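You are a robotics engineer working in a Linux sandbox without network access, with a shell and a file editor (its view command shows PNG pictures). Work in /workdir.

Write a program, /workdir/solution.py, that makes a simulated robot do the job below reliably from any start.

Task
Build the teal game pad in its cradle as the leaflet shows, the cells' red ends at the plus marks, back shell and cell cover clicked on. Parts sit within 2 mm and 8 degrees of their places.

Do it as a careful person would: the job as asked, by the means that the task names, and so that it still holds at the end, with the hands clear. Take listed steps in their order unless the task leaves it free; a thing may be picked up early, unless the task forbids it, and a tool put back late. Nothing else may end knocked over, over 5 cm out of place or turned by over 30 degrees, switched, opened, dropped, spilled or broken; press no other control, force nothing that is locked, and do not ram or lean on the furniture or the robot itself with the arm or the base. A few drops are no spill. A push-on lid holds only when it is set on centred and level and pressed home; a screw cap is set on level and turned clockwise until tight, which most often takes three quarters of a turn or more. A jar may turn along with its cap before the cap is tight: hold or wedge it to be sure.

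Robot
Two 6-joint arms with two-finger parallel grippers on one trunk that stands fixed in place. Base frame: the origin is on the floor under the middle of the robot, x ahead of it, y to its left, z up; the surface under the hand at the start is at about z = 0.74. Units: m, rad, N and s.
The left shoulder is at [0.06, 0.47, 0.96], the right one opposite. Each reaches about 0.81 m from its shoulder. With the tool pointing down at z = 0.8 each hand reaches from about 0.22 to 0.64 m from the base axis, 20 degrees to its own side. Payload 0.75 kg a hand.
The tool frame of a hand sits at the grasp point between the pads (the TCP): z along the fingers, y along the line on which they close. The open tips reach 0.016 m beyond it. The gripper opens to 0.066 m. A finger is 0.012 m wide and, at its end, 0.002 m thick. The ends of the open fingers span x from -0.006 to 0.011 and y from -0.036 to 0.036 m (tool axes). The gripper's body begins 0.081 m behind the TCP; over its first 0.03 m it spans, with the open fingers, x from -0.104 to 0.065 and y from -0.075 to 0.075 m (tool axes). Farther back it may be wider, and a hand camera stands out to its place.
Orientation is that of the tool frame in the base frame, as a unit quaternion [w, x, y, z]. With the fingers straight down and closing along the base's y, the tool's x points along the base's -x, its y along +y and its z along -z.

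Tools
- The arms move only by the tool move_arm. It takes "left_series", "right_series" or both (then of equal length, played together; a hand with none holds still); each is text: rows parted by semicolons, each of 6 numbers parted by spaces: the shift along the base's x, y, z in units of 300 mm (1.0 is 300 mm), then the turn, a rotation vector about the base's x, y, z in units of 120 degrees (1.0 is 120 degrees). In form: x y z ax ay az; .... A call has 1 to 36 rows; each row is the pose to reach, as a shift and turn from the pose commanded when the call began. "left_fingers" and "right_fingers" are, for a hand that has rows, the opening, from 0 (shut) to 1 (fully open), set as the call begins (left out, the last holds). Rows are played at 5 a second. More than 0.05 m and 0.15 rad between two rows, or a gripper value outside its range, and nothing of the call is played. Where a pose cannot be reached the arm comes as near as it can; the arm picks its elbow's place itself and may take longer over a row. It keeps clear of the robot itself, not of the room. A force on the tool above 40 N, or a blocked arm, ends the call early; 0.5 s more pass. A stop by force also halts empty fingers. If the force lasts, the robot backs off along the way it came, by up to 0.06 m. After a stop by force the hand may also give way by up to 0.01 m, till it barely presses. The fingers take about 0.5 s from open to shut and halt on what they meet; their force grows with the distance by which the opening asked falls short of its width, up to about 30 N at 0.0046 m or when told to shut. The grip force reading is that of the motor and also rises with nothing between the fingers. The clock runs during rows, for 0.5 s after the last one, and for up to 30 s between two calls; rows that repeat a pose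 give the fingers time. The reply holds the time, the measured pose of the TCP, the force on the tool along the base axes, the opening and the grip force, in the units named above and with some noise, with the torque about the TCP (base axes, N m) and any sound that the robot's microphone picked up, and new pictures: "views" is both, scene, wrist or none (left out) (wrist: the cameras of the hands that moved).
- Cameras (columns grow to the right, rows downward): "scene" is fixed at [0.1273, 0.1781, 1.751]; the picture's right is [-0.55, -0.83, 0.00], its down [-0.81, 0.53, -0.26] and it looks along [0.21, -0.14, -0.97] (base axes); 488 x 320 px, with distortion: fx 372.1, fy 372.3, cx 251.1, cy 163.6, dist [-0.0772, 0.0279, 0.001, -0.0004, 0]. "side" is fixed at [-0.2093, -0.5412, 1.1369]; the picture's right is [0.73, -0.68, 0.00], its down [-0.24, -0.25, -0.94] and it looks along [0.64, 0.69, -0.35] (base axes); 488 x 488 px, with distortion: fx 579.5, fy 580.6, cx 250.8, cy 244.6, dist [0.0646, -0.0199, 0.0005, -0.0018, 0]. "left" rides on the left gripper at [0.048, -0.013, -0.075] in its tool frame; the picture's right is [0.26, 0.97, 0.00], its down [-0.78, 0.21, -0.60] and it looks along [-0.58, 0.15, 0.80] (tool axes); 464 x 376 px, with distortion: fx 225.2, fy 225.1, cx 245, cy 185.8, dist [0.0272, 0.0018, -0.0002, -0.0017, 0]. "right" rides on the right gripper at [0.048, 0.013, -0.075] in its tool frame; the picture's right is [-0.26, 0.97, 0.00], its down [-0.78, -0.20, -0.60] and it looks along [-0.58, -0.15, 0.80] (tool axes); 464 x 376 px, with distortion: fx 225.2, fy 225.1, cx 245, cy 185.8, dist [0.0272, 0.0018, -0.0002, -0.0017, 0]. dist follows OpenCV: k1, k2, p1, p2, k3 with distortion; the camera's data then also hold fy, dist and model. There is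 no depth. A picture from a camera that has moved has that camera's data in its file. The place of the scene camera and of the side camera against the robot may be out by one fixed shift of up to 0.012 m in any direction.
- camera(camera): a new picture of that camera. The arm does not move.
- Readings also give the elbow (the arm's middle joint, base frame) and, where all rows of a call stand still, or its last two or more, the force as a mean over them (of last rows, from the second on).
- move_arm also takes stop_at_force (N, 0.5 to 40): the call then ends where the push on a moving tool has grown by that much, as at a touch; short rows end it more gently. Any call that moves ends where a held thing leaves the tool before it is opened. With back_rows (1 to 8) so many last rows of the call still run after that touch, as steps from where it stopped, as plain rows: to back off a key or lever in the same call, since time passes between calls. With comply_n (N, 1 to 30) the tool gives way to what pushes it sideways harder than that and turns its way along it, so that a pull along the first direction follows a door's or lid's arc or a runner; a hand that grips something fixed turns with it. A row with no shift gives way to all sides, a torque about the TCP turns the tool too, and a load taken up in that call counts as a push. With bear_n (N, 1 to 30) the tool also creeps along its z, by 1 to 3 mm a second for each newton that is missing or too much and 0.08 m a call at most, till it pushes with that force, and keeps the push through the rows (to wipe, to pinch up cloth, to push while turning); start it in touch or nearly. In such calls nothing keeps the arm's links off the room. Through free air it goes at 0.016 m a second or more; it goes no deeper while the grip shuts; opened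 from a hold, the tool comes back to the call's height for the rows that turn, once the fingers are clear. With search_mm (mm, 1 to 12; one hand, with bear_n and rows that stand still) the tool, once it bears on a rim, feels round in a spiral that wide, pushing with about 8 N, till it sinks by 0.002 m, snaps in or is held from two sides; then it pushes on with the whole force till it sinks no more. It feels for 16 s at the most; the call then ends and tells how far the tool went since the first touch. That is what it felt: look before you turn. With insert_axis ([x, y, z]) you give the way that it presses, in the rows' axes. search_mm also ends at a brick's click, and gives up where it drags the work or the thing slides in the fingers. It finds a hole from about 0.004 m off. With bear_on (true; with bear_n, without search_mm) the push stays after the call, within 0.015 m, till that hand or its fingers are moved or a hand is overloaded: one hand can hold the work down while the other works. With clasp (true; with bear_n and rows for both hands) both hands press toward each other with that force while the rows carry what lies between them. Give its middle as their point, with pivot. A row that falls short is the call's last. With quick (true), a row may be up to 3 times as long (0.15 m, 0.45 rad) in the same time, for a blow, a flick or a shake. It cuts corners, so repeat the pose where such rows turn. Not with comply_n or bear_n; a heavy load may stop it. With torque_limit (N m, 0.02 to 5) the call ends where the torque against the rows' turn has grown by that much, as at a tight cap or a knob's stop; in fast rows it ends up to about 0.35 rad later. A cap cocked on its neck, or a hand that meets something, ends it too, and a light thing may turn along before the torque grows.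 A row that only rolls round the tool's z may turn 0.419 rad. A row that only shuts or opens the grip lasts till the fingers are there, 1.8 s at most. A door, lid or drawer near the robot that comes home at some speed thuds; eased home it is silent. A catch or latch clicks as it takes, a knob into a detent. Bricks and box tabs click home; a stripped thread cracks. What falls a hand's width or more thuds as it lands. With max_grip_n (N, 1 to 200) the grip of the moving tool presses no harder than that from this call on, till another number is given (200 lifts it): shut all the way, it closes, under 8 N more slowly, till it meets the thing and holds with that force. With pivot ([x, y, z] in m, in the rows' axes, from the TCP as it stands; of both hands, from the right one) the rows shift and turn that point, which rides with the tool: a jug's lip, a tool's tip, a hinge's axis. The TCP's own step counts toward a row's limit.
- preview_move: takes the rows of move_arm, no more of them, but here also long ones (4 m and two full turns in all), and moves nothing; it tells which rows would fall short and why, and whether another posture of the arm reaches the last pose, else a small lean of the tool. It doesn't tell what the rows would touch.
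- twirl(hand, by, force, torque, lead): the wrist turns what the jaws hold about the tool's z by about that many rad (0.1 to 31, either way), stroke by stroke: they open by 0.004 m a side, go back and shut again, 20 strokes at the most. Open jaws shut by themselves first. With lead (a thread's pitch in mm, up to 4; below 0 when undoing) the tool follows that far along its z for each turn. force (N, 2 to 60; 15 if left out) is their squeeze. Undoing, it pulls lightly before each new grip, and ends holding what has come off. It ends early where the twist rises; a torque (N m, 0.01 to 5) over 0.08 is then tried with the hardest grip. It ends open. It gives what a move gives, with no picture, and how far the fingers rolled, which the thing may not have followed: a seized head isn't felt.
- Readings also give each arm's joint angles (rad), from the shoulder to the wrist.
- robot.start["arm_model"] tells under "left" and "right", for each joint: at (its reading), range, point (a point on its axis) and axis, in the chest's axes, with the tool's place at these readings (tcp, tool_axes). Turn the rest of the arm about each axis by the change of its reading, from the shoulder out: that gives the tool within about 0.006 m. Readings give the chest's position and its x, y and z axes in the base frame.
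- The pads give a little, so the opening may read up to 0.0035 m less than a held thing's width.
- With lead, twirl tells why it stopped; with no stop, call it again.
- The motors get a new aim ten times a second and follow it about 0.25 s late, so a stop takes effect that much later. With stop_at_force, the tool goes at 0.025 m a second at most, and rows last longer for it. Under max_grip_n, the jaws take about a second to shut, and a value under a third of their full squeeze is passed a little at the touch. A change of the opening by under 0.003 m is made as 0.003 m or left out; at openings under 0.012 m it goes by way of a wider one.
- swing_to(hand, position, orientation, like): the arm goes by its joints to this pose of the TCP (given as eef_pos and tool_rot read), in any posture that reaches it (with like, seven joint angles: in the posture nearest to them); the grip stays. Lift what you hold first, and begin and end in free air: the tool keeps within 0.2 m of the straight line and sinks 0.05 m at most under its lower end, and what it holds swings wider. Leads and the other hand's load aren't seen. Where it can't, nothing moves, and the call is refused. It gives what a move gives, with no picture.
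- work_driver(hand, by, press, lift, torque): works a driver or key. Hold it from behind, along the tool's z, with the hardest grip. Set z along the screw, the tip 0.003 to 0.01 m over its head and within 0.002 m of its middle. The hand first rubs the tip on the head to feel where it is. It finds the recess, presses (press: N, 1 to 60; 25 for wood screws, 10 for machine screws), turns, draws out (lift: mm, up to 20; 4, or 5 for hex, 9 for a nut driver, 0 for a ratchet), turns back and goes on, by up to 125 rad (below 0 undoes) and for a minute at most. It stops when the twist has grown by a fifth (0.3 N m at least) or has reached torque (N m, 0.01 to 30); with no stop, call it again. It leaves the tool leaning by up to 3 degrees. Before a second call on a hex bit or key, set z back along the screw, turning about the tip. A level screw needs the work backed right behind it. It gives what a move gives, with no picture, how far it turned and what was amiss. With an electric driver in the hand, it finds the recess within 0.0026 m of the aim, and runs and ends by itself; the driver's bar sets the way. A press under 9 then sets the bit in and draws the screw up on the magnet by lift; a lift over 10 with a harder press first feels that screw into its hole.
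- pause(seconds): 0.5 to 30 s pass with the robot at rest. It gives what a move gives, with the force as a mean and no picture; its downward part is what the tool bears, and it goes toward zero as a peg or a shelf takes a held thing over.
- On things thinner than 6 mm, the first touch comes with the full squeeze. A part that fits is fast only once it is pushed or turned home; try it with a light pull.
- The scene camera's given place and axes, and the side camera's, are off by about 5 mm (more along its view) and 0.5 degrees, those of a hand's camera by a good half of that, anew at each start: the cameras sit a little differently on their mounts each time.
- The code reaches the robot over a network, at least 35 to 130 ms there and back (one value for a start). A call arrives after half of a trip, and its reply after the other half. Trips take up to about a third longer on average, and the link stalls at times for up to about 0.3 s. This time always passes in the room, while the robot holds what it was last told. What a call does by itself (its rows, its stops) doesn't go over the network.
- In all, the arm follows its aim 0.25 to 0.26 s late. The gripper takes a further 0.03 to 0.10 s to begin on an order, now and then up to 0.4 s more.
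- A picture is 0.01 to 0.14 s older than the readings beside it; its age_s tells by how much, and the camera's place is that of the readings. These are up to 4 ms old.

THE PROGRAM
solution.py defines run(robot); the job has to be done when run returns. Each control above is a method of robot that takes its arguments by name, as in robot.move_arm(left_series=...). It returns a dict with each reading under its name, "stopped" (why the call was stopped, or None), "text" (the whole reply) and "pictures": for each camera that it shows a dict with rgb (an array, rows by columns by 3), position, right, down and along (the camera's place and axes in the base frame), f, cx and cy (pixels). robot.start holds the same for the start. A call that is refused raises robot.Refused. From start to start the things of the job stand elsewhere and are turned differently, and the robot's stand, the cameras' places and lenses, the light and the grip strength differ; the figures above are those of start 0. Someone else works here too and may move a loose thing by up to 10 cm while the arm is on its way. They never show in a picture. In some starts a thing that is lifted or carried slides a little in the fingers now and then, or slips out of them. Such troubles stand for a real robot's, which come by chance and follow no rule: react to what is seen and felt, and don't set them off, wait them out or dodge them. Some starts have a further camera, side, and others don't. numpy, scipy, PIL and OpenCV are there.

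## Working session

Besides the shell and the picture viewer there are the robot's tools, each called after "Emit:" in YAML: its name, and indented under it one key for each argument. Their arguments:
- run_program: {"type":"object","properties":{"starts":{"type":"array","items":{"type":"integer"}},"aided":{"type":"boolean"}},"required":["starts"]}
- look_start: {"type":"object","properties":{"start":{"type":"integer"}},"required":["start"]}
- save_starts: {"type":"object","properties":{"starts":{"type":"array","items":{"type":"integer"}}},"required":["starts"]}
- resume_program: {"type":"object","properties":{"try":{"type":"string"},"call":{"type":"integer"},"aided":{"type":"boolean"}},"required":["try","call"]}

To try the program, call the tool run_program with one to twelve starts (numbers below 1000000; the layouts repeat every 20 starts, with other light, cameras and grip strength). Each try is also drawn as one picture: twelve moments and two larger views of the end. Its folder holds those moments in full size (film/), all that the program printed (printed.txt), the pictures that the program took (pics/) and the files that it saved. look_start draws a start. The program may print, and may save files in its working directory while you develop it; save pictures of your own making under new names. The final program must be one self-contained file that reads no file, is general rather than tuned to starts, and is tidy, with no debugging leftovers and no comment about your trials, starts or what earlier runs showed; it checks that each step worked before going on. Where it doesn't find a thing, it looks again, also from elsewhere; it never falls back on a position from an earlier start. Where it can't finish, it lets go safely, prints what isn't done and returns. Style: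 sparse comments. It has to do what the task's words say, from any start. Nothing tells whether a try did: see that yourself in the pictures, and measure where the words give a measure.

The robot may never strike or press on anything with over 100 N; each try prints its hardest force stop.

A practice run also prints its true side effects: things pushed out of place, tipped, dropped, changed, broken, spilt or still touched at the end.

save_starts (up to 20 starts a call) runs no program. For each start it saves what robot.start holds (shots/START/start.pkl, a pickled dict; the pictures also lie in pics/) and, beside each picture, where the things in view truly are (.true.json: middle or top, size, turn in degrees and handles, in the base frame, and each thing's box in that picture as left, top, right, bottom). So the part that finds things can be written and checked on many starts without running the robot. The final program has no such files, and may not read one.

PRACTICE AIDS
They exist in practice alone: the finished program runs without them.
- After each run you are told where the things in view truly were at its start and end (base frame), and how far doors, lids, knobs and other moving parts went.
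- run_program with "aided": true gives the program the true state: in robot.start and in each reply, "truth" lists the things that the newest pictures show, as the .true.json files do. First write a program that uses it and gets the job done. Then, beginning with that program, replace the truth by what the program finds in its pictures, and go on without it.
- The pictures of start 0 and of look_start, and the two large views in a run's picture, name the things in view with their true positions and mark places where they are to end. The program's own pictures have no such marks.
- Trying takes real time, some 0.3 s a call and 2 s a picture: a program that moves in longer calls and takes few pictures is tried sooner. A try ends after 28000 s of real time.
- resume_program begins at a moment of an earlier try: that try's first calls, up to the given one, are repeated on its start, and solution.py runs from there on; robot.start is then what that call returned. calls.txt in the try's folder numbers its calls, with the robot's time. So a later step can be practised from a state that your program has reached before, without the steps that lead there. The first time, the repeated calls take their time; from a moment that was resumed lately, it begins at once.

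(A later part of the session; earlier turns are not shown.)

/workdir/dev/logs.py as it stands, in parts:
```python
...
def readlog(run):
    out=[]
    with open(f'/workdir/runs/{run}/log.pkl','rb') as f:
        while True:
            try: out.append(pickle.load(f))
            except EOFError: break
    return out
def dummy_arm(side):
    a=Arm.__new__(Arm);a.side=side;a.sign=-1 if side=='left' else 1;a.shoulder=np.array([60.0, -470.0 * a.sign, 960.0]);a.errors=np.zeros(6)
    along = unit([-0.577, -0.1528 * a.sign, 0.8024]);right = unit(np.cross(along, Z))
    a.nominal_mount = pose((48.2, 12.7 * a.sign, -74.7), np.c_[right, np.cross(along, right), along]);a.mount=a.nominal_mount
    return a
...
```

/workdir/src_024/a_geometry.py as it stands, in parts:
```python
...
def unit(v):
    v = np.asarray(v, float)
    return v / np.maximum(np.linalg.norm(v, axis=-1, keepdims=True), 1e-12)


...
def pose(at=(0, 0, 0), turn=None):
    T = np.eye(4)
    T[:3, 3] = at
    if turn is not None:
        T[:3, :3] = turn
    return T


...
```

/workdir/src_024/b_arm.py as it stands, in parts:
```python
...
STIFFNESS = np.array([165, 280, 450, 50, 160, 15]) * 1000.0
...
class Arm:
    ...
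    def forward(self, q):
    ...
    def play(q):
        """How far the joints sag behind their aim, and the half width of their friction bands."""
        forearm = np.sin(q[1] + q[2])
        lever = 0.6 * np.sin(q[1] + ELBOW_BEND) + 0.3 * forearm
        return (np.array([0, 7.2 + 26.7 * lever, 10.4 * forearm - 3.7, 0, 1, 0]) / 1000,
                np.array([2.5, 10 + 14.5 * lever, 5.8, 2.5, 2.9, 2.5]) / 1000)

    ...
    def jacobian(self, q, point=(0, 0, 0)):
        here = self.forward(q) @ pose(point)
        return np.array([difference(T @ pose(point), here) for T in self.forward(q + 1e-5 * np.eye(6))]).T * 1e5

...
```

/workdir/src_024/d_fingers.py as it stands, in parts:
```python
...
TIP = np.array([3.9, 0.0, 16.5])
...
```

```bash
cd /workdir && for s in 533 516 530 514 528 519; do echo == $s; grep -E "SLIDE|STEP|SETB|CHECK" runs/025_start$s/trace.txt | sed 's/shoulder key//' | cut -c1-130; done
```

```text
== 533
[49] STEP  right 8.48 relay lean 11.66 12.0 [ 450.11 -293.42  746.62] width 31.7 True at [0.   4.03 7.58]
[62] STEP  left 4.96 seat lean 6.0 11.69 [384.27  53.13 747.1 ] width 31.7 True at [ 0.    3.34 10.65]
[74]   SLIDE  [-4.18  2.19 10.62  0.07 -0.29  0.88] [ 6.26 -8.93  0.71]
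[75]   SLIDE  [-5.03 -0.89 11.26 -0.14 -0.09  0.94] [ 1.   -0.31 -1.5 ]
[76]   SLIDE  [-0.35 -0.8   9.91 -0.61 -0.69  0.75] [-1.99  2.51  1.8 ]
[77]   SLIDE  [-0.58 -0.97  8.57  0.16 -0.48  0.57] [ 5.97 -7.82  0.61]
[78]   SLIDE  [-0.59 -0.88  7.68  1.41 -0.63  0.9 ] [ 5.17 -7.82  0.31]
[79]   SLIDE  [-0.11 -0.31  7.55  2.68 -0.44  0.96] [ 4.87 -7.12  1.21]
[80]   SLIDE  [-0.45 -0.73  7.98  2.39 -0.55  0.84] [ 5.17 -7.62  0.41]
[87]   SLIDE  [-4.92  1.78 11.37  0.09 -0.48  1.09] [ 5.87 -7.62  1.31]
[88]   SLIDE  [-2.1  -0.9   8.81 -0.2  -0.04  0.74] [ 1.2  -0.01 -2.9 ]
[89]   SLIDE  [ 0.24 -0.99  9.4  -0.44 -0.65  0.25] [ 3.97 -6.51  2.21]
[90]   SLIDE  [ 0.06 -1.19  8.57  0.81 -0.42  0.23] [ 4.67 -7.62  2.31]
[91]   SLIDE  [ 0.04 -1.36  7.93  1.82 -0.6   0.44] [ 5.97 -7.52  2.31]
[92]   SLIDE  [-0.59 -1.1   4.88  2.55 -0.22  0.33] [ 5.16 -8.72  0.61]
[93]   SLIDE  [-0.38 -0.67  4.08  4.13 -0.32  0.65] [ 5.36 -9.42  1.51]
[98]  CHECK  0.69 [ 0.13  0.08  0.55  0.45 -0.07  0.12] [0.68, 0.67, 0.82]
[98] STEP  right 12.68 seat lean 29.97 31.82 [ 594.08 -388.91  749.55] width 31.7 False at [0.   6.2  9.79]
[126] STEP  left 15.91 relay lean 5.91 6.0 [300.19 277.08 747.09] width 31.7 True at [0.   3.67 7.52]
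[128] SETBACK the  is not where it was
[154] STEP  left inf seat lean 1.92 9.33 [403.37 -43.1  746.44] width 31.7 False at [0.  3.3 7.5]
[163] STEP  left 25.59 relay lean 30.03 50.0 [288.05  52.8  744.3 ] width 31.7 True at [0.   0.27 9.25]
[165] SETBACK the  is not where it was
[174] STEP  left inf seat lean 0.47 9.33 [401.79 -56.96 748.11] width 31.7 True at [0.  3.3 7.5]
[174] STEP board left -94.35 relay lean 9.08 12.0 [431.51 -20.76 754.43] width 56.2 True at [ 0.   -2.67  6.26]
[190] SETBACK the  cannot be reached
[195] STEP  right 19.48 relay lean 0.36 0.0 [401.95 -58.59 746.86] width 31.7 True at [0.  3.3 7.5]
[207] STEP  right 12.9 seat lean 30.0 31.82 [ 389.8  -160.25  747.1 ] width 31.7 True at [0.   6.2  9.79]
[218]   SLIDE  [-3.97  2.95 12.4   0.21 -0.38 -0.87] [ 5.58 -4.87  1.98]
[219]   SLIDE  [-4.73  2.34 11.11  0.15 -0.26 -1.17] [-8.99  8.75 -1.98]
[220]   SLIDE  [-3.9   0.3  10.62  0.17 -0.36 -0.81] [-8.6   8.33 -1.08]
[221]   SLIDE  [-0.16  0.25 10.58  0.44 -0.44 -0.72] [ 7.59 -8.29  0.39]
[222]   SLIDE  [-0.6   0.12  9.85  0.28 -0.05 -1.01] [ 6.16 -7.21  1.1 ]
[223]   SLIDE  [-0.32  0.09 10.48 -0.46 -0.38 -0.62] [ 7.12 -5.96  0.67]
[224]   SLIDE  [-0.43  0.63 10.7   0.29 -0.18 -1.09] [ 1.09 -0.64  1.59]
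[231]   SLIDE  [-2.5   1.89 10.79  0.04 -0.48 -1.17] [-4.04  4.35  4.21]
[232]   SLIDE  [-3.6  -0.41 11.74  0.12 -0.25 -0.78] [-6.53  5.92 -2.18]
[233]   SLIDE  [ 0.96  0.77 12.16  0.32 -0.53 -0.57] [ 7.15 -7.94  3.29]
[234]   SLIDE  [ 1.4   1.49 12.51  0.38 -0.17 -1.14] [-2.1   3.44  2.69]
[235]   SLIDE  [ 1.53  0.78 12.54  0.37 -0.38 -0.86] [ 8.17 -7.3   2.57]
[236]   SLIDE  [ 3.82  2.13 12.66  0.38 -0.25 -0.78] [ 5.7  -4.48  1.78]
[243]   SLIDE  [-3.26  2.24  8.5  -0.02 -0.63 -1.19] [-5.04  5.54  7.81]
[244]   SLIDE  [-2.96  0.11 11.11  0.06 -0.11 -1.24] [-8.74  9.73 -2.19]
[245]   SLIDE  [ 1.09  0.64 12.16  0.34 -0.41 -1.01] [ 6.52 -6.5   3.49]
[246]   SLIDE  [ 1.03  1.1  11.68  0.29 -0.46 -0.63] [ 4.91 -5.1   5.39]
[247]   SLIDE  [ 2.02  1.15 12.29  0.33 -0.11 -1.  ] [ 5.52 -4.45  2.98]
[248]   SLIDE  [ 3.31  1.95 12.13  0.06 -0.08 -0.98] [ 8.37 -7.21  2.17]
[255]   SLIDE  [-2.24  2.13 11.86  0.1  -0.06 -0.98] [ 8.36 -7.02  0.77]
[256]   SLIDE  [-2.8   0.13 11.82  0.26 -0.35 -0.68] [-9.96  9.3  -1.57]
[257]   SLIDE  [-0.46  1.69 12.27  0.61 -0.61 -0.67] [-2.8   1.19  4.12]
[258]   SLIDE  [-0.39  1.9  12.39  0.42 -0.07 -0.67] [ 6.51 -8.51  2.8 ]
[259]   SLIDE  [ 1.42  1.86 12.28  0.42 -0.02 -0.79] [ 7.49 -6.58  1.07]
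[260]   SLIDE  [ 4.28  3.34 12.21  0.45 -0.31 -0.97] [ 7.43 -6.25  2.87]
[267]   SLIDE  [-3.44  1.05 10.56 -0.02 -0.32 -1.24] [ 4.43 -3.72  0.98]
[268]   SLIDE  [-2.27  0.44  8.97 -0.22 -0.02 -1.11] [-9.54  9.97 -2.58]
[269]   SLIDE  [ 0.24  0.48  9.05  0.24 -0.54 -1.01] [ 6.93 -7.75  1.29]
[270]   SLIDE  [ 0.1   0.43  8.44 -1.09 -0.41 -0.97] [ 7.11 -6.06  0.87]
[271]   SLIDE  [ 0.36  0.28  9.49 -1.31 -0.86 -0.71] [ 4.12 -3.91  0.79]
[272]   SLIDE  [ 1.09  2.54 11.88 -0.54 -0.66 -1.22] [ 6.98 -7.42  3.79]
[272] SETBACK the  does not go in
[280] STEP  right 14.72 seat lean 24.0 25.98 [ 450.41 -237.86  747.1 ] width 31.7 True at [0.   6.5  8.76]
[292]   SLIDE  [-5.63  2.38 17.19  1.09 -0.84 -0.24] [ 6.32 -6.38  0.82]
[293]   SLIDE  [-5.75 -0.03  9.75  0.94 -0.86 -0.17] [-6.03  4.49  8.19]
[294]   SLIDE  [-4.58 -1.96 12.79  0.45 -0.32 -0.92] [ 4.01 -1.49 -0.09]
[301]   SLIDE  [-2.64  1.13  9.64  0.76 -1.03 -0.29] [-10.63   8.96  -2.63]
[302]   SLIDE  [-2.31 -0.17  9.03  0.44 -0.44 -0.69] [ 8.42 -6.37  2.22]
[303]   SLIDE  [-0.18  1.79 12.93  0.49 -0.83 -0.86] [ 5.62 -6.37  4.82]
[304]   SLIDE  [-0.29  1.78 12.85  0.28 -0.49 -0.76] [ 7.32 -7.37  2.42]
[305]   SLIDE  [ 1.02  1.73 13.05  0.17 -0.48 -0.81] [ 7.42 -7.87  4.32]
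[306]   SLIDE  [ 0.88  1.95 12.66  0.39 -0.75 -0.67] [-8.03  6.28  6.68]
[313]   SLIDE  [-4.38  2.72 12.91  1.33 -0.52 -0.64] [-2.61  2.39  1.89]
[314]   SLIDE  [-5.31  2.15 18.3   1.41 -1.   -0.41] [-4.91  3.98 -1.81]
[315]   SLIDE  [-4.33 -0.37 13.4   0.63 -1.07 -0.91] [-6.93  6.39  8.18]
[316]   SLIDE  [-0.1   0.01 12.84  0.66 -0.61 -0.96] [-2.01  1.9   5.39]
[317]   SLIDE  [ 0.37  1.32 12.33  0.51 -0.47 -0.72] [-5.43  4.79  7.09]
[318]   SLIDE  [ 0.46 -0.81 12.95  0.22 -0.28 -1.24] [ 8.52 -6.57  0.82]
[319]   SLIDE  [ 1.62  1.32 13.06  0.29 -0.07 -1.28] [ 1.   -0.79  1.9 ]
[326]   SLIDE  [-3.26  3.26 16.09  1.14 -0.76 -0.46] [ 3.41 -2.39 -1.99]
[327]   SLIDE  [-2.55  2.12  8.51  0.86 -1.14 -0.67] [-4.62  2.59  5.49]
[328]   SLIDE  [-0.44  0.15  6.27  0.36 -0.21 -0.93] [-7.93  7.58  2.18]
[329]   SLIDE  [ 0.95  0.14  7.98  1.06 -0.67 -0.99] [-13.54  10.45   1.67]
[330]   SLIDE  [ 0.44  0.13  7.08 -1.1  -1.13  0.18] [ 4.51 -4.58  2.61]
[331]   SLIDE  [-0.21 -0.03  3.56 -1.5  -1.25  0.38] [ 0.5 -1.   1.1]
[337]  CHECK  0.69 [ 0.1   0.48  1.97 -0.48 -0.57 -0.04] [0.72, 0.73, 0.85]
[341]  CHECK  0.7 [ 0.06  0.32  1.85 -1.62 -0.52  0.  ] [0.72, 0.73, 0.84, 0.75, 0.78]
[352]  CHECK  0.75 [ 0.29  0.38  0.66 -0.87  1.39  0.3 ] [0.78, 0.87, 0.79]
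== 516
[48] STEP  right 6.6 relay lean 0.62 0.0 [476.61 -92.4  747.02] width 31.7 True at [0.  3.3 7.5]
[60] STEP  left 3.46 seat lean 0.0 10.03 [315.6    0.53 747.1 ] width 31.7 True at [0.  3.3 9.6]
[72]   SLIDE  [-2.97  1.    8.9   0.02  0.12  1.21] [-1.3  1.9  0.3]
[73]   SLIDE  [-2.26  0.7   8.85 -0.23 -0.25  1.  ] [-7.21 11.89 -2.41]
[74]   SLIDE  [ 0.14  0.57  8.76 -0.58 -0.05  0.97] [ 5.3  -7.    1.61]
[75]   SLIDE  [ 0.26  0.61  8.11  1.06 -0.08  0.83] [ 3.  -5.2  1.1]
[76]   SLIDE  [ 0.12  0.49  7.79  1.84 -0.17  1.05] [ 4.7  -5.1   2.21]
[77]   SLIDE  [-0.05  0.49  5.81  2.14 -0.09  0.9 ] [ 3.6  -5.7   0.91]
[78]   SLIDE  [ 0.09  0.64  3.62  4.44 -0.22  0.99] [ 5.7  -7.1   1.11]
[83]  CHECK  0.63 [ 0.31  0.59  0.59 -1.82  0.09 -0.1 ] [0.62, 0.68, 0.78]
[83] STEP  right 9.45 seat lean 18.2 27.89 [ 578.89 -113.91  747.34] width 6.9 True at [-0.32  3.1  11.41]
[95]   SLIDE  [-4.24  2.28 11.83 -0.1  -0.12 -1.13] [-7.   10.37 -2.68]
[96]   SLIDE  [-3.8  -0.3  11.05  0.03 -0.16 -0.77] [-6.71  9.77 -2.78]
[97]   SLIDE  [ 0.36 -0.06  9.53 -0.02 -0.43 -0.99] [ 3.24 -6.33  2.29]
[98]   SLIDE  [ 0.31 -0.34  9.15 -0.65 -0.42 -0.94] [ 1.47 -3.32  1.3 ]
[99]   SLIDE  [ 0.33  0.16  8.97 -0.92 -0.39 -0.94] [ 6.12 -8.26  2.29]
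[100]   SLIDE  [-0.19 -0.32  6.38 -1.22  0.12 -1.01] [ 1.86 -4.52  1.29]
[101]   SLIDE  [-0.12 -0.36  4.58 -3.86 -0.15 -0.95] [ 6.92 -8.77  1.28]
[102]   SLIDE  [-0.2  -0.06  3.88 -4.18  0.05 -0.56] [-8.   10.48 -1.98]
[107]  CHECK  0.69 [ 0.19  0.31  2.71 -0.39 -0.15 -0.14] [0.8, 0.74, 0.82]
[110]  CHECK  0.7 [ 0.04  0.38  2.6  -0.56 -0.36 -0.02] [0.82, 0.53, 0.83, 0.69, 0.78]
[121]  CHECK  0.73 [-0.28  0.35  1.19 -1.36 -0.07  0.04] [0.84, 0.66, 0.8]
[124]  CHECK  0.73 [-0.18  0.21  1.22 -1.47  0.02  0.01] [0.84, 0.67, 0.8, 0.69, 0.8]
== 530
[48] STEP  left 4.61 seat lean 6.41 11.71 [349.19  62.09 745.41] width 31.7 True at [ 0.    3.34 10.65]
[60]   SLIDE  [-3.62  0.67  8.54  0.   -0.41  1.17] [-2.31  1.49  1.2 ]
[61]   SLIDE  [-2.83 -0.64  8.58 -0.05 -0.28  1.01] [-5.74  9.47 -1.91]
[62]   SLIDE  [-0.54 -0.37  7.97 -0.33 -0.42  0.98] [ 4.03 -6.98  1.81]
[63]   SLIDE  [-0.78 -0.75  5.4   2.13 -0.4   0.71] [ 3.73 -6.18  1.11]
[64]   SLIDE  [-0.66 -0.72  4.53  4.26 -0.44  0.9 ] [ 5.52 -5.68  1.01]
[65]   SLIDE  [-0.87 -0.67  2.23  4.06 -0.74  0.31] [-4.23  7.19  3.09]
[70]  CHECK  0.53 [-0.16  0.57  0.44 -1.24 -0.33 -0.49] [0.59, 0.37, 0.77]
[70] STEP  right 16.09 relay lean 0.15 0.0 [ 489.33 -122.41  746.59] width 31.7 True at [0.  3.3 7.5]
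[83] STEP  left 12.99 seat lean 24.0 26.08 [362.36 -43.27 747.1 ] width 31.7 True at [0.   6.07 9.72]
[95]   SLIDE  [-4.27  2.47 13.25 -0.96 -0.67  0.37] [-0.1  -0.29  2.1 ]
[96]   SLIDE  [-3.13  1.36  7.98 -0.53 -0.75  0.64] [-4.95  3.46  9.69]
[97]   SLIDE  [-3.7   0.04 13.49 -0.63 -0.09  1.27] [ 8.11 -7.27  2.13]
[98]   SLIDE  [ 0.89  1.05 12.21 -0.57 -0.44  1.12] [ 1.01 -0.77  5.  ]
[99]   SLIDE  [-0.05  0.56  8.36 -0.12  0.19  0.9 ] [ 5.71 -7.11  1.53]
[100]   SLIDE  [ 0.04  0.52  6.86  1.05 -0.69  0.31] [ 7.91 -7.48  1.33]
[101]   SLIDE  [ 0.34 -0.01 11.5   1.98 -0.85 -1.05] [ 9.13 -8.66  1.93]
[102]   SLIDE  [ 0.99  0.69 12.12 -0.2  -0.62  1.02] [ 8.41 -7.26  5.63]
[103]   SLIDE  [ 1.81  1.59 12.32 -0.04 -0.09  0.97] [ 0.21 -0.48  5.  ]
[110]   SLIDE  [-2.94  0.88  9.37 -0.29 -0.64  0.59] [ 0.81 -0.48  3.2 ]
[111]   SLIDE  [-2.2   0.91  7.94 -0.16 -0.69  1.45] [-3.77  5.18  8.98]
[112]   SLIDE  [-0.16  0.83  5.54 -0.45 -0.33  1.  ] [-0.4   0.41  5.3 ]
[113]   SLIDE  [ 0.38  0.04  7.88  2.1  -1.15 -0.46] [ 0.91 -0.68  1.1 ]
[114]   SLIDE  [-0.15 -0.24  5.02  1.7  -1.44  0.01] [-5.07  4.84  3.88]
[115]   SLIDE  [ 0.37 -0.    7.78  2.4  -1.61 -0.51] [ 3.84 -2.54  1.61]
[116]   SLIDE  [-0.47  2.01 11.13  1.28 -1.51 -0.72] [-6.39  6.55 11.38]
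[123]   SLIDE  [-3.31  2.23  7.97 -0.92 -0.88  0.46] [ 1.52 -1.05  7.5 ]
[124]   SLIDE  [-1.55  1.27  7.6  -0.27 -0.87  1.24] [ 6.77 -4.48  5.12]
[125]   SLIDE  [-2.75  1.24  9.85 -0.55 -0.86  0.24] [ 6.61 -7.48  7.43]
[126]   SLIDE  [ 1.3   3.84  8.28 -0.62  2.98  0.11] [-1.74  2.7   6.69]
[127]   SLIDE  [-2.04  4.98 18.24  1.41 -0.12  1.37] [ 6.59 -6.    0.92]
[128]   SLIDE  [ 0.17  4.38 10.03  0.51  0.51  1.09] [ 8.61 -7.36  2.53]
[129]   SLIDE  [ 2.55  4.77 -0.35  1.09  0.36  0.8 ] [ 8.51 -7.07  1.52]
[135]  CHECK  0.1 [-0.82  1.28 -1.22  3.63  1.51 -1.4 ] [0.31, 0.37, 0.4]
[138]  CHECK  0.1 [ 0.65  0.32 -1.38  1.2  -1.58 -0.15] [0.3, 0.36, 0.36, 0.33, 0.43]
[138] SETBACK the  is not in its seat
[143] STEP  left 28.08 seat lean 35.67 46.25 [573.68  -0.94 748.64] width 6.9 True at [ 0.15  3.1  12.19]
[167]   SLIDE  [-2.93  2.4  12.58 -0.34 -0.08  1.54] [-0.65  6.    4.9 ]
[168]   SLIDE  [-4.67  2.   13.01 -0.1  -0.13  1.31] [-0.52  1.5   2.9 ]
[169]   SLIDE  [-4.59 -1.28 13.21 -0.53 -0.43  1.33] [-3.41  5.49 -3.12]
[170]   SLIDE  [ 1.1   0.9  13.08 -0.44 -0.31  1.23] [ 3.72 -7.88  3.72]
[171]   SLIDE  [ 1.86  1.87 13.08  0.   -0.19  1.19] [ 1.6  -3.09  2.41]
[172]   SLIDE  [ 2.89  1.48 13.16 -0.12 -0.31  0.82] [-5.23  9.88 -2.53]
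[179]   SLIDE  [-5.47  2.36 12.49 -0.77 -0.11  2.04] [-1.93  3.29  4.09]
[180]   SLIDE  [-5.76  2.84 12.59 -0.47  0.47  1.94] [ 0.78 -1.7   5.4 ]
[181]   SLIDE  [-3.04  2.65 12.99 -0.5  -0.63  2.11] [-5.83  8.08 -1.63]
[182]   SLIDE  [-1.3   0.12 11.8  -0.52 -0.68  1.3 ] [ 1.4  -5.19  3.91]
[183]   SLIDE  [-1.06 -0.06 13.07 -1.08 -1.15  0.91] [-1.89 -4.11  2.29]
[184]   SLIDE  [-1.04  0.18 11.69 -0.14 -0.41  1.09] [ 1.61 -6.29  2.31]
[185]   SLIDE  [-1.94 -0.04  9.69  0.28 -0.65  0.61] [-0.8 -0.8  1.6]
[186]   SLIDE  [-1.96  0.16  8.05  0.24 -0.28  1.03] [-3.12  0.99  4.39]
[187]   SLIDE  [-1.9  -0.03  5.62  2.56 -0.92  0.6 ] [ 1.41 -4.19  1.11]
[188]   SLIDE  [-2.05  0.1   3.96  4.24 -0.92  1.1 ] [ 3.51 -5.79  2.82]
[194]  CHECK  0.66 [ 0.43  0.46  1.14 -1.52  0.68  0.38] [0.67, 0.76, 0.83]
[197]  CHECK  0.68 [ 0.14  0.23  1.33 -2.4   0.25  0.14] [0.63, 0.78, 0.83, 0.78, 0.68]
== 514
[49] STEP  right 8.4 relay lean 6.17 6.0 [ 465.98 -217.88  746.06] width 31.7 True at [0.   3.67 7.52]
[62] STEP  left 5.14 seat lean 12.0 15.68 [369.62  33.93 747.1 ] width 31.7 True at [ 0.    3.37 10.66]
[74]   SLIDE  [-4.54  1.58 13.18 -0.26 -0.14  0.86] [-3.67  3.43  0.29]
[75]   SLIDE  [-4.26  0.07 10.16 -0.3   0.23  1.29] [-7.62  9.66 -2.32]
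[76]   SLIDE  [-2.44 -0.56  9.85 -0.2  -0.32  1.23] [-5.15  6.44 -2.41]
[77]   SLIDE  [ 0.17  0.11 10.27 -0.68 -0.44  0.75] [ 0.69 -1.1   2.3 ]
[78]   SLIDE  [ 0.14 -0.58  9.14 -0.4  -0.19  0.85] [ 5.54 -6.94  1.12]
[79]   SLIDE  [ 0.09 -0.46  8.41  0.78 -0.32  1.06] [ 5.05 -6.73  3.02]
[80]   SLIDE  [ 0.17 -0.5   8.12  1.72 -0.35  1.05] [ 5.85 -6.54  2.52]
[81]   SLIDE  [-0.15 -0.41  6.14  2.1   0.19  0.98] [ 3.36 -5.33  0.31]
[82]   SLIDE  [-0.04 -0.39  4.48  4.03  0.17  0.9 ] [ 4.45 -6.03  1.21]
[87]  CHECK  0.57 [ 0.15  0.44  1.41 -6.24 -0.23  0.12] [0.68, 0.5, 0.78]
[89]  CHECK  0.58 [ 0.26  0.31  0.81 -6.86 -0.15 -0.35] [0.67, 0.5, 0.78, 0.69, 0.62]
[89] STEP  right 15.01 seat lean 30.88 31.52 [ 609.14 -125.16  745.85] width 31.7 True at [0.   6.2  9.79]
[106]   SLIDE  [-5.86  2.04 12.59  0.12 -0.96 -0.88] [-3.8  2.3  1. ]
[107]   SLIDE  [-5.6   1.26 10.31  0.23 -0.55 -1.24] [-12.2    9.1   -2.61]
[108]   SLIDE  [-3.46  0.09 10.39  0.33 -0.1  -1.39] [-12.2    9.9   -2.21]
[109]   SLIDE  [ 0.52  0.55 11.22  0.17 -0.72 -0.77] [ 3.5 -3.1  1.5]
[110]   SLIDE  [ 1.22  1.02 11.02  0.31 -0.57 -0.83] [ 8.6  -8.1   3.41]
[111]   SLIDE  [ 2.29  0.72 10.97  0.1  -0.49 -0.81] [10.6  -7.4   3.11]
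[118]   SLIDE  [-4.91  1.63 10.18 -0.03 -0.01 -1.12] [-3.9  3.4  0.8]
[119]   SLIDE  [-5.75 -3.49  9.01  0.17  0.25 -0.94] [-13.3   10.7   -2.51]
[126]   SLIDE  [-3.41  2.4  13.64  0.09 -0.82 -1.45] [11.2  -8.3   1.31]
[127]   SLIDE  [-3.72  2.01 11.5   0.1  -0.49 -1.57] [-10.     9.4   -2.51]
[128]   SLIDE  [-2.67  0.03 13.1   0.24 -0.34 -0.94] [-10.5   10.4   -2.51]
[129]   SLIDE  [ 1.28  0.12 11.61  0.14 -0.19 -1.39] [ 5.  -5.6  2.1]
[130]   SLIDE  [ 1.54  0.2  11.02  0.32  0.28 -0.27] [-9.3   8.2  -2.41]
[131]   SLIDE  [ 2.82 -0.24 11.57  0.28  0.17 -0.81] [ 9.1  -8.1   1.81]
[138]   SLIDE  [-3.62  0.35 10.97  0.18  0.06 -1.7 ] [ 9.8  -9.5   2.21]
[139]   SLIDE  [-1.83  0.18 10.68 -0.04 -0.37 -1.41] [-3.1  3.9 -3.1]
[140]   SLIDE  [-0.45  0.15  7.62  0.63 -0.27 -0.6 ] [-5.4  5.3  1.4]
[141]   SLIDE  [-0.27  0.02  7.87 -2.04 -0.18 -0.32] [ 5.5 -5.4  1.6]
[142]   SLIDE  [ 0.74 -0.23 10.77 -2.42 -0.67 -1.12] [ 9.8  -7.9   3.91]
[143]   SLIDE  [ 2.17  1.23 10.57  0.43 -1.1  -1.19] [ 9.6  -8.    3.31]
[150]   SLIDE  [-3.78  1.03  8.57 -0.29  0.19 -1.48] [11.2  -9.6   1.51]
[151]   SLIDE  [-2.67 -0.12  8.36 -0.24  0.2  -0.84] [-11.4   11.8   -3.01]
[152]   SLIDE  [-0.27  0.08  8.78  0.37  0.35 -0.41] [-0.3 -1.9  1.5]
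[153]   SLIDE  [-0.36  0.14  8.34 -1.72 -0.04 -0.68] [ 4.2 -3.8  2.3]
[154]   SLIDE  [-0.29  0.14  8.41 -1.79 -0.18 -0.69] [ 7.6 -5.6  2.7]
[155]   SLIDE  [-0.6   0.12  6.05 -2.1   0.07 -0.82] [ 8.8  -8.9   2.21]
[156]   SLIDE  [-0.73  0.12  4.31 -2.92 -0.78  0.7 ] [-7.4  5.  -1.8]
[162]  CHECK  0.58 [ 0.26  0.63  2.1   4.91 -0.09  0.34] [0.79, 0.58, 0.68]
[166]  CHECK  0.6 [ 0.2   0.31  2.26  3.77 -0.36 -0.05] [0.79, 0.57, 0.68, 0.55, 0.68]
[177]  CHECK  0.65 [0.48 0.87 0.   0.63 1.34 0.12] [0.75, 0.77, 0.76]
== 528
[50] STEP  right 3.94 seat lean 0.28 9.98 [313.5  -95.39 745.02] width 31.7 True at [0.  3.3 9.6]
[62]   SLIDE  [-4.83  1.17 10.59 -0.07 -0.12 -0.92] [-10.26   9.13  -1.91]
[63]   SLIDE  [-4.48 -1.31  9.55 -0.02 -0.26 -0.99] [-10.06   8.73  -2.91]
[64]   SLIDE  [-0.72 -0.88  6.64  0.32 -0.33 -0.89] [-0.49 -0.7   1.5 ]
[65]   SLIDE  [-0.58 -1.34  4.76 -3.58 -0.28 -0.75] [ 7.75 -7.35  1.41]
[66]   SLIDE  [-0.57 -1.38  4.33 -3.9  -0.3  -0.55] [ 8.05 -7.15  1.41]
[71]  CHECK  0.66 [ 0.03  0.38  0.78 -2.24 -0.2  -0.  ] [0.6, 0.63, 0.81]
[71] STEP  right 3.04 seat lean 6.18 11.61 [ 555.17 -200.76  747.09] width 31.7 True at [0.   3.15 9.61]
[82]   SLIDE  [-3.42  1.59 10.89  0.12  0.05 -1.29] [-1.    0.69  0.5 ]
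[83]   SLIDE  [-2.07  0.38  9.61  0.12 -0.39 -1.3 ] [-6.06  9.06 -2.01]
[84]   SLIDE  [ 0.35  0.33 10.4   0.75 -0.34 -1.24] [ 2.23 -4.18  2.01]
[85]   SLIDE  [ 0.19  0.31  9.9   0.27 -0.18 -1.1 ] [ 3.53 -4.68  1.31]
[86]   SLIDE  [-0.08  0.06  8.58  0.06 -0.32 -0.52] [ 0.81 -1.39  1.8 ]
[87]   SLIDE  [-0.02  0.18  7.96 -1.41 -0.42 -0.72] [ 2.82 -2.98  2.  ]
[88]   SLIDE  [-0.19  0.29  6.26 -2.33 -0.21 -0.87] [ 4.04 -6.37  1.81]
[89]   SLIDE  [-0.2   0.13  4.19 -3.96 -0.54 -0.47] [ 2.24 -5.88  2.01]
[94]  CHECK  0.69 [ 0.05  0.37  0.75 -1.    0.    0.03] [0.59, 0.76, 0.85]
== 519
[46] STEP  right 6.25 seat lean 12.81 15.61 [ 402.74 -354.49  746.31] width 31.7 True at [ 0.    3.37 10.66]
[57]   SLIDE  [-5.1   1.71 11.26  0.32 -0.58 -1.43] [ 1.19 -0.71 -1.5 ]
[58]   SLIDE  [-5.36 -1.64  8.84  0.31 -0.18 -0.95] [-9.42  8.68 -1.91]
[59]   SLIDE  [-0.73  0.44  8.52  0.53  0.08 -0.87] [ 5.35 -5.55  0.3 ]
[60]   SLIDE  [-0.69 -0.13  8.05 -1.61 -0.4  -1.19] [ 5.96 -4.95  1.8 ]
[61]   SLIDE  [-0.73 -0.17  8.07 -1.92 -0.48 -0.67] [ 8.34 -7.07  2.41]
[62]   SLIDE  [-0.73  0.32  7.87 -1.98 -0.19 -1.05] [ 7.54 -6.37  3.01]
[69]   SLIDE  [-4.72  2.98 12.5   0.15 -0.3  -1.03] [ 6.15 -5.75  1.5 ]
[70]   SLIDE  [-5.12 -0.42 10.42 -0.11  0.05 -0.93] [-9.33  8.08 -2.31]
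[71]   SLIDE  [-4.91 -1.54 11.63  0.25 -0.47 -0.94] [-10.52   8.39  -2.01]
[72]   SLIDE  [-0.03 -0.18  8.46  0.31 -0.22 -1.18] [ 5.65 -5.65  1.9 ]
[73]   SLIDE  [-0.08 -0.23  7.17 -1.7  -0.28 -1.43] [ 7.84 -6.77  0.91]
[74]   SLIDE  [ 0.11 -0.33  7.63 -2.63 -0.29 -0.87] [ 6.75 -5.36  2.1 ]
[75]   SLIDE  [ 0.2  -0.34  7.88 -2.6  -0.41 -0.77] [ 7.45 -5.37  1.8 ]
[76]   SLIDE  [ 0.19 -0.38  8.01 -2.32 -0.34 -0.82] [ 6.44 -6.66  1.91]
[83]   SLIDE  [-2.47  1.38  7.94 -0.33 -0.05 -0.89] [ 0.7 -0.3  4.7]
[84]   SLIDE  [-0.82 -0.23  8.82  0.12 -0.37 -1.01] [-8.72  8.88 -2.91]
[85]   SLIDE  [ 0.35 -0.27 10.18  0.42 -0.71 -1.11] [ 6.14 -6.25  1.9 ]
[86]   SLIDE  [ 0.16 -0.27  9.24  0.14 -0.36 -0.86] [ 5.65 -5.75  0.5 ]
[87]   SLIDE  [ 0.3  -0.29  8.03 -0.99 -0.64 -0.74] [ 5.66 -4.75  1.4 ]
[88]   SLIDE  [ 0.01 -0.55  6.93 -2.07 -0.23 -0.31] [ 7.25 -5.97  0.9 ]
[89]   SLIDE  [ 0.04 -0.43  6.57 -3.42 -0.13 -0.75] [-1.59  1.02  2.2 ]
[90]   SLIDE  [-0.28 -0.45  4.42 -3.55 -0.02 -0.62] [ 4.76 -4.94  0.7 ]
[95]  CHECK  0.56 [-0.1   0.45  0.67 -6.8  -0.02 -0.06] [0.61, 0.51, 0.81]
[95] STEP  right 9.21 seat lean 17.42 8.07 [ 642.9  -230.96  746.56] width 6.9 True at [-0.08  3.1  12.15]
[106]   SLIDE  [-3.67  0.91  9.32 -0.18  0.07  1.23] [-1.67 -2.81  1.01]
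[107]   SLIDE  [-2.87  0.28  8.23  0.18 -0.11  1.31] [ 4.24  6.64 -0.32]
[108]   SLIDE  [-2.67  2.37  8.06 -0.25 -0.07  1.05] [-7.14 -5.96  6.42]
[109]   SLIDE  [-2.65  3.82  7.64 -0.46  0.1   1.24] [-11.69 -11.     5.13]
[116]   SLIDE  [-2.95  1.79 10.96  0.05  0.06  1.04] [1.29 1.41 1.4 ]
[117]   SLIDE  [-2.67  0.48  8.17  0.12 -0.36  1.42] [4.63 7.65 2.18]
[118]   SLIDE  [-1.8   2.99 11.14 -0.14 -0.16  1.  ] [-8.13 -6.67  4.82]
[119]   SLIDE  [-2.75  4.26  7.55 -0.45 -0.03  0.88] [-10.22  -8.29   3.43]
[126]   SLIDE  [-2.35  2.22 10.71  0.26  0.05  1.11] [-1.68 -1.71  1.01]
[127]   SLIDE  [-3.23 -0.39 10.01  0.03 -0.09  1.33] [-2.98 -2.73 -0.89]
[128]   SLIDE  [-0.26  0.29  8.03 -0.09 -0.14  0.84] [-6.72 -8.46  1.72]
[129]   SLIDE  [-0.48  0.22  4.29  2.29  0.32  0.98] [ 4.04  6.34 -1.22]
[134]  CHECK  0.63 [ 0.33  0.35  0.97 -0.23 -0.66  0.2 ] [0.63, 0.65, 0.75]
```

```bash
cd /workdir; cat > dev/t86.py <<'EOF'
exec(open('/workdir/dev/logs.py').read())
def table(run):
    L=readlog(run);calls={l['call']:l for l in L if l['what']=='call'};rows=[];A={k:dummy_arm(k) for k in('left','right')};prev={}
    for l in L:
        if l['what']!='follow': continue
        a=A[l['side']];r=calls[l['call']]['reply'];q=l['q']
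        W=np.r_[r[a.side+'_force'],1000*np.array(r[a.side+'_ft_torque'])]
        tau=a.jacobian(q).T@W
        p=l['path'];sag,band=a.play(q)
        rows.append(dict(run=run,call=l['call'],side=a.side,q=q,tau=tau,lead=l['aim']+sag-q,err=q-p[-1],way=p[-1]-p[max(len(p)-4,0)] if len(p)>3 else p[-1]-prev.get(a.side,p[0]),band=band,free=l['free'],seen=l['seen'],n=len(p),aim=l['aim'],sag=sag,path=p))
        prev[a.side]=q
    return rows
if __name__=='__main__':
    R=table(sys.argv[1])
    for r in R:
        if int(sys.argv[2])<=r['call']<=int(sys.argv[3]):
            k=[0,1,2,4]
            print(r['call'],r['side'][0],int(r['free']),'q',r['q'][1:3],'way',(r['way']*1000)[k].round(0),'tau/K',(-r['tau']/STIFFNESS*1000)[k].round(1),'lead',(r['lead']*1000)[k].round(1),'band',(r['band']*1000)[1].round(1),'err',(r['err']*1000)[k].round(1))
EOF
python dev/t86.py 025_start530 84 130
```

```text
84 r 1 q [-0.28  2.22] way [ -69. -210.  201.    7.] tau/K [-0.6  0.3  3.1  6.5] lead [  0.8 -18.3   7.5   2.8] band 13.3 err [-3.3  5.  -1.7  0.1]
85 l 1 q [0.86 1.16] way [ 24.  85. -36. -54.] tau/K [ 2.5  1.5 -0.9 -3.5] lead [ 3.2 20.2 -1.1  4.3] band 21.5 err [-0.7  1.3  6.8 -7.2]
86 l 1 q [0.9  1.15] way [ -1.  22.  -6. -14.] tau/K [-0.6  2.7  0.8 -0.1] lead [-2.7 18.4  2.4 -0.5] band 21.6 err [ 0.2  3.2 -8.2 -2.4]
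87 l 1 q [0.91 1.16] way [ 0.  5.  5. -6.] tau/K [-0.4  2.3  1.1  0.6] lead [ 2.5 23.6 -2.1  5.8] band 21.6 err [-0.  -2.   7.8 -8.7]
88 l 0 q [0.92 1.16] way [ -1.  11. -11.   3.] tau/K [ 5.3 -3.8 -4.7 -8.3] lead [ -1.7  27.8 -15.5   8. ] band 21.6 err [-0.8 -6.2  9.7 -5.1]
90 l 1 q [0.89 1.16] way [  0. -28.   0.  25.] tau/K [ 0.4 -5.  -0.6  2. ] lead [ -1.9 -20.9   1.6  -3.3] band 21.6 err [-0.  -0.7  1.8  6.2]
91 l 1 q [1.17 0.48] way [-56.  71. -88. -10.] tau/K [1.7 4.1 1.6 1. ] lead [-2.3 25.3  0.   0.4] band 22.9 err [-0.2 -2.4  5.8 -3.3]
92 l 1 q [1.2  0.47] way [ -4.  24. -15. -11.] tau/K [-0.5  5.9  2.6  3.1] lead [ -5.3  29.3 -14.3  14.2] band 22.9 err [  2.8  -6.5  20.1 -17.1]
93 l 1 q [1.2  0.46] way [-5.  6. -6.  3.] tau/K [ 1.3  3.3  0.9 -0.4] lead [-3.1 29.8 16.7 -9.5] band 22.9 err [  0.6  -6.9 -10.9   6.6]
94 l 1 q [1.21 0.48] way [ -0.   0.  14. -13.] tau/K [1.6 3.7 1.2 0.1] lead [ 1.5 26.9  8.2 -3. ] band 22.9 err [-0.2 -4.  -2.4  0.1]
95 l 0 q [1.21 0.49] way [ 1.  0. 10. -9.] tau/K [-1.   4.5  1.3 -0.1] lead [ 3.6 24.1 12.6 -6.5] band 22.9 err [-1.1 -1.2 -6.8  3.6]
96 l 0 q [1.21 0.5 ] way [-1.  0.  4.  3.] tau/K [-4.5 27.  10.9 11.3] lead [-1.6 23.3  1.4  6.6] band 22.9 err [-0.9 -0.5  4.3 -3.7]
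97 l 0 q [1.21 0.49] way [ 2.  0. -3. 10.] tau/K [  2.1  -1.   -3.2 -10.7] lead [ 2.1 25.5 12.2 -7. ] band 22.9 err [-1.6 -2.7 -6.4  4.1]
98 l 0 q [1.18 0.55] way [-1.  2.  3. -5.] tau/K [ 1.1 10.6  3.1 -0.4] lead [-0.2 21.6  9.8 -3.8] band 22.8 err [ -2.3   1.2 -15.6   0.9]
99 l 0 q [1.21 0.5 ] way [-1.  8. -9. 10.] tau/K [-4.2 -1.1 -2.7 -8. ] lead [ -4.1   5.4  28.8 -14.6] band 22.9 err [  1.6  17.5 -34.5  17.5]
100 l 0 q [1.21 0.51] way [ 4.  0. 10. -5.] tau/K [  1.2  -2.8  -3.8 -10.5] lead [ 1.1 24.9 10.3 -4.4] band 22.9 err [ 1.4 -2.  -4.5  1.5]
101 l 0 q [1.21 0.49] way [ 1.  0. -2. 11.] tau/K [  1.4  -2.3  -4.1 -12.4] lead [ 1.6 25.1  6.  -4.6] band 22.9 err [  0.9  -2.2 -11.8   7.5]
102 l 0 q [1.17 0.57] way [  2.   8. -10.   7.] tau/K [ 3.4  7.1 -0.8 -9.6] lead [ 2.4 26.7 -2.1  4.9] band 22.8 err [ 0.1 -3.9 -3.7 -2. ]
103 l 0 q [1.2  0.51] way [  2.   8. -11.   7.] tau/K [-0.7 11.2  3.6  0.8] lead [  1.5   7.7  35.4 -23.1] band 22.9 err [  1.   15.2 -41.1  26. ]
105 l 0 q [1.19 0.44] way [ 0. -6. -4. 10.] tau/K [ 0.7 -3.7 -0.9  0.9] lead [  0.1 -27.8  38.5 -20.7] band 22.9 err [  0.    5.  -44.2  23.6]
106 l 1 q [1.2  0.44] way [ 2. 11.  2. -5.] tau/K [  5.   -2.5  -4.  -12.9] lead [ 3.4 30.9 -1.  -1.1] band 22.9 err [-0.9 -8.   6.8 -1.8]
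107 l 1 q [1.21 0.47] way [  1.   8.  10. -19.] tau/K [ 0.6 -0.3 -1.6 -5.4] lead [  3.   27.  -15.9  12.3] band 22.9 err [ -0.5  -4.1  21.7 -15.2]
108 l 1 q [1.2  0.47] way [-0.  4. -8.  2.] tau/K [  0.5  -3.1  -4.8 -14.4] lead [-1.  30.7 -7.2  4.1] band 22.9 err [ 0.4 -7.8  1.4 -1.2]
109 l 1 q [1.21 0.47] way [  0.   0.  14. -13.] tau/K [-0.4  3.5  0.8 -1.2] lead [ 2.6 27.1  9.7 -8.6] band 22.9 err [-0.1 -4.2 -3.9  5.7]
110 l 0 q [1.21 0.5 ] way [  1.   0.  10. -11.] tau/K [ 1.1  6.8  2.  -0.2] lead [ 1.1 24.9 -0.3 -2.7] band 22.9 err [ 1.4 -2.   6.1 -0.2]
111 l 0 q [1.21 0.5 ] way [ 2.  0. -1.  8.] tau/K [ 4.2 25.5 10.5 11. ] lead [ 2.7 22.7  0.8  8.8] band 22.9 err [ -2.1   0.1   5.  -11.7]
112 l 0 q [1.2  0.53] way [-1.  0.  4. -3.] tau/K [-0.1 13.   4.6  2.9] lead [-2.   6.3 21.2 -5.1] band 22.9 err [ -0.5  16.6 -27.    2.2]
113 l 0 q [1.21 0.5 ] way [ 11.  14. -31.  54.] tau/K [1.4 3.2 1.1 1.1] lead [ 0.7 23.1 -2.3 20.6] band 22.9 err [  1.8  -0.2  -3.5 -17.7]
114 l 0 q [1.21 0.51] way [  6.  16. -27.  17.] tau/K [-0.7 13.7  6.7  9.7] lead [-0.2 24.9 -0.7 13.3] band 22.9 err [  2.7  -2.1   6.5 -16.2]
115 l 0 q [1.21 0.5 ] way [2. 0. 0. 6.] tau/K [ 4.3  2.2 -0.2 -2.9] lead [ 2.2 23.7 -3.8 17.9] band 22.9 err [  0.3  -0.8  -2.  -15. ]
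116 l 0 q [1.21 0.49] way [  5.   0.   8. -10.] tau/K [ 0.3 32.4 13.5 14.6] lead [ 0.2 24.  19.9 -2.2] band 22.9 err [  2.3  -1.1 -14.1  -0.7]
118 l 0 q [1.2  0.44] way [ 0. -6. -4. 10.] tau/K [-0.9 -1.8 -0.2  1.3] lead [  0.  -28.3  29.4 -14.2] band 22.9 err [  0.    5.4 -35.2  17.1]
119 l 1 q [1.2  0.44] way [-7.  7. -6. 20.] tau/K [ -0.7  -0.6  -4.2 -15.7] lead [-3.5 36.1  2.9 -3.8] band 22.9 err [  1.  -13.2   2.9   6.7]
120 l 1 q [1.21 0.48] way [ -1.   5.  21. -28.] tau/K [1.1 3.7 1.3 0.4] lead [ -1.5  23.9 -19.1  16.6] band 22.9 err [ -1.   -1.   24.8 -19.5]
121 l 1 q [1.21 0.47] way [ -1.   1. -11.   4.] tau/K [  1.9  -0.   -3.  -11.1] lead [-3.2 27.2 -6.4  4.9] band 22.9 err [ 0.7 -4.3  0.6 -2. ]
122 l 1 q [1.21 0.49] way [  0.   0.  13. -12.] tau/K [2.6 6.6 2.3 1. ] lead [ 1.4 23.8 -3.   1.5] band 22.9 err [ 0.2 -0.9  8.8 -4.4]
123 l 0 q [1.21 0.51] way [  0.   1.   8. -15.] tau/K [ 1.1 17.1  5.4  1.7] lead [ 1.6 23.9 -4.8  9. ] band 22.9 err [  0.2  -1.   10.6 -11.9]
124 l 0 q [1.21 0.5 ] way [ 2.  0. -2.  9.] tau/K [ 6.3  8.2  0.8 -5.5] lead [ 3.7 23.5 -2.   8.7] band 22.9 err [ -3.2  -0.7   7.8 -11.6]
125 l 0 q [1.21 0.49] way [-1.  1.  2. -1.] tau/K [-2.4 12.3  1.6 -7.2] lead [ -3.4   4.5  45.7 -20.4] band 22.9 err [  0.9  18.5 -51.4  17.5]
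126 l 0 q [1.21 0.5 ] way [-1.  2.  2. -1.] tau/K [ 2.5 18.4  7.3  7.2] lead [  1.3  -4.   49.6 -10.9] band 22.9 err [ -3.8  26.9 -55.3   8. ]
127 l 0 q [1.21 0.48] way [15. -0. 14. -5.] tau/K [ 1.8 -2.5 -3.2 -9. ] lead [  1.7 -22.8  48.3 -26.5] band 22.9 err [  0.8   2.6 -42.5  23.6]
128 l 0 q [1.19 0.55] way [  3.   8. -12.   9.] tau/K [  4.   -0.3  -3.3 -10.9] lead [  2.7 -10.   45.8 -26.6] band 22.8 err [ -0.2  32.9 -51.6  29.5]
129 l 0 q [1.19 0.58] way [  4.  17. -31.  25.] tau/K [  4.6  -3.   -4.3 -11.1] lead [  3.4  -2.6  24.6 -10.2] band 22.8 err [ -0.9  25.5 -30.4  13.1]
```

```bash
cd /workdir && cat > dev/t87.py <<'EOF'
exec(open('/workdir/dev/t86.py').read().split("if __name__")[0])
out=[]
for d in sorted(glob.glob('/workdir/runs/'+sys.argv[1])):
    run=d.split('/')[-1];R=table(run);A={k:dummy_arm(k) for k in('left','right')}
    for p,r in zip(R,R[1:]):
        if not(r['free'] and p['free'] and r['seen'] and p['seen'] and r['call']==p['call']+1 and r['side']==p['side']): continue
        a=A[r['side']];T=a.forward(r['q'])@pose(TIP);G=a.forward(r['path'][-1])@pose(TIP);S=a.forward(p['q'])@pose(TIP)
        mv=(G-S)[:3,3]
        if np.linalg.norm(mv)>12 or mv[2]>-1.5 or T[2,3]>800: continue
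        u=unit((T[:3,3]-a.shoulder)*(1,1,0));M=np.c_[u,np.cross(Z,u),Z]
        dq=r['path'][-1]-p['q']
        lp=(p['aim']+p['sag']-p['q'])/p['band']
        out.append([r['q'][2],dq[1]*1e3,dq[2]*1e3,*((T-G)[:3,3]@M),p['way'][1]*1e3,p['way'][2]*1e3,*(mv@M)])
out=np.array(out);np.save('/workdir/tmp/mv.npy',out)
for lo,hi in((0.4,0.7),(0.7,0.95),(0.95,1.3),(1.3,3)):
  for name,m in(('sh+ el-',(out[:,1]>2)&(out[:,2]<-0.5)),('sh+ el+',(out[:,1]>2)&(out[:,2]>0.5)),('sh~',abs(out[:,1])<2),('sh-',out[:,1]<-2)):
    k=m&(out[:,0]>lo)&(out[:,0]<=hi)
    if k.sum()>2: print(lo,hi,name,k.sum(),'mean',out[k,3:6].mean(0),'sd',out[k,3:6].std(0))
EOF
python dev/t87.py "02[1-5]*"
```

```text
0.4 0.7 sh+ el- 29 mean [0.84 0.09 1.08] sd [1.12 0.71 2.14]
0.4 0.7 sh+ el+ 19 mean [-0.37  0.03 -1.05] sd [0.94 0.53 2.93]
0.4 0.7 sh~ 13 mean [-0.1  -0.03 -0.73] sd [1.   0.69 2.42]
0.4 0.7 sh- 7 mean [ 0.2  -0.07 -0.1 ] sd [0.8  0.56 2.21]
0.7 0.95 sh+ el- 190 mean [ 0.73 -0.07  0.82] sd [1.26 0.64 1.34]
0.7 0.95 sh+ el+ 218 mean [-0.66 -0.05 -1.27] sd [1.13 0.65 1.85]
0.7 0.95 sh~ 67 mean [0.14 0.06 0.28] sd [1.1  0.65 2.01]
0.7 0.95 sh- 31 mean [ 0.22 -0.15  0.3 ] sd [1.1  0.69 1.92]
0.95 1.3 sh+ el- 149 mean [ 0.61 -0.11  0.5 ] sd [1.1  0.66 1.12]
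0.95 1.3 sh+ el+ 227 mean [-0.18 -0.01 -0.24] sd [1.1  0.71 1.54]
0.95 1.3 sh~ 27 mean [ 0.24 -0.07  0.19] sd [1.54 0.6  1.82]
0.95 1.3 sh- 6 mean [0.6  0.01 1.05] sd [0.61 0.49 1.5 ]
1.3 3 sh+ el- 87 mean [ 0.52 -0.04  0.37] sd [1.09 0.58 0.83]
1.3 3 sh+ el+ 191 mean [-0.03 -0.   -0.09] sd [0.95 0.63 1.04]
1.3 3 sh~ 6 mean [0.26 0.16 0.02] sd [1.   0.58 0.68]
```

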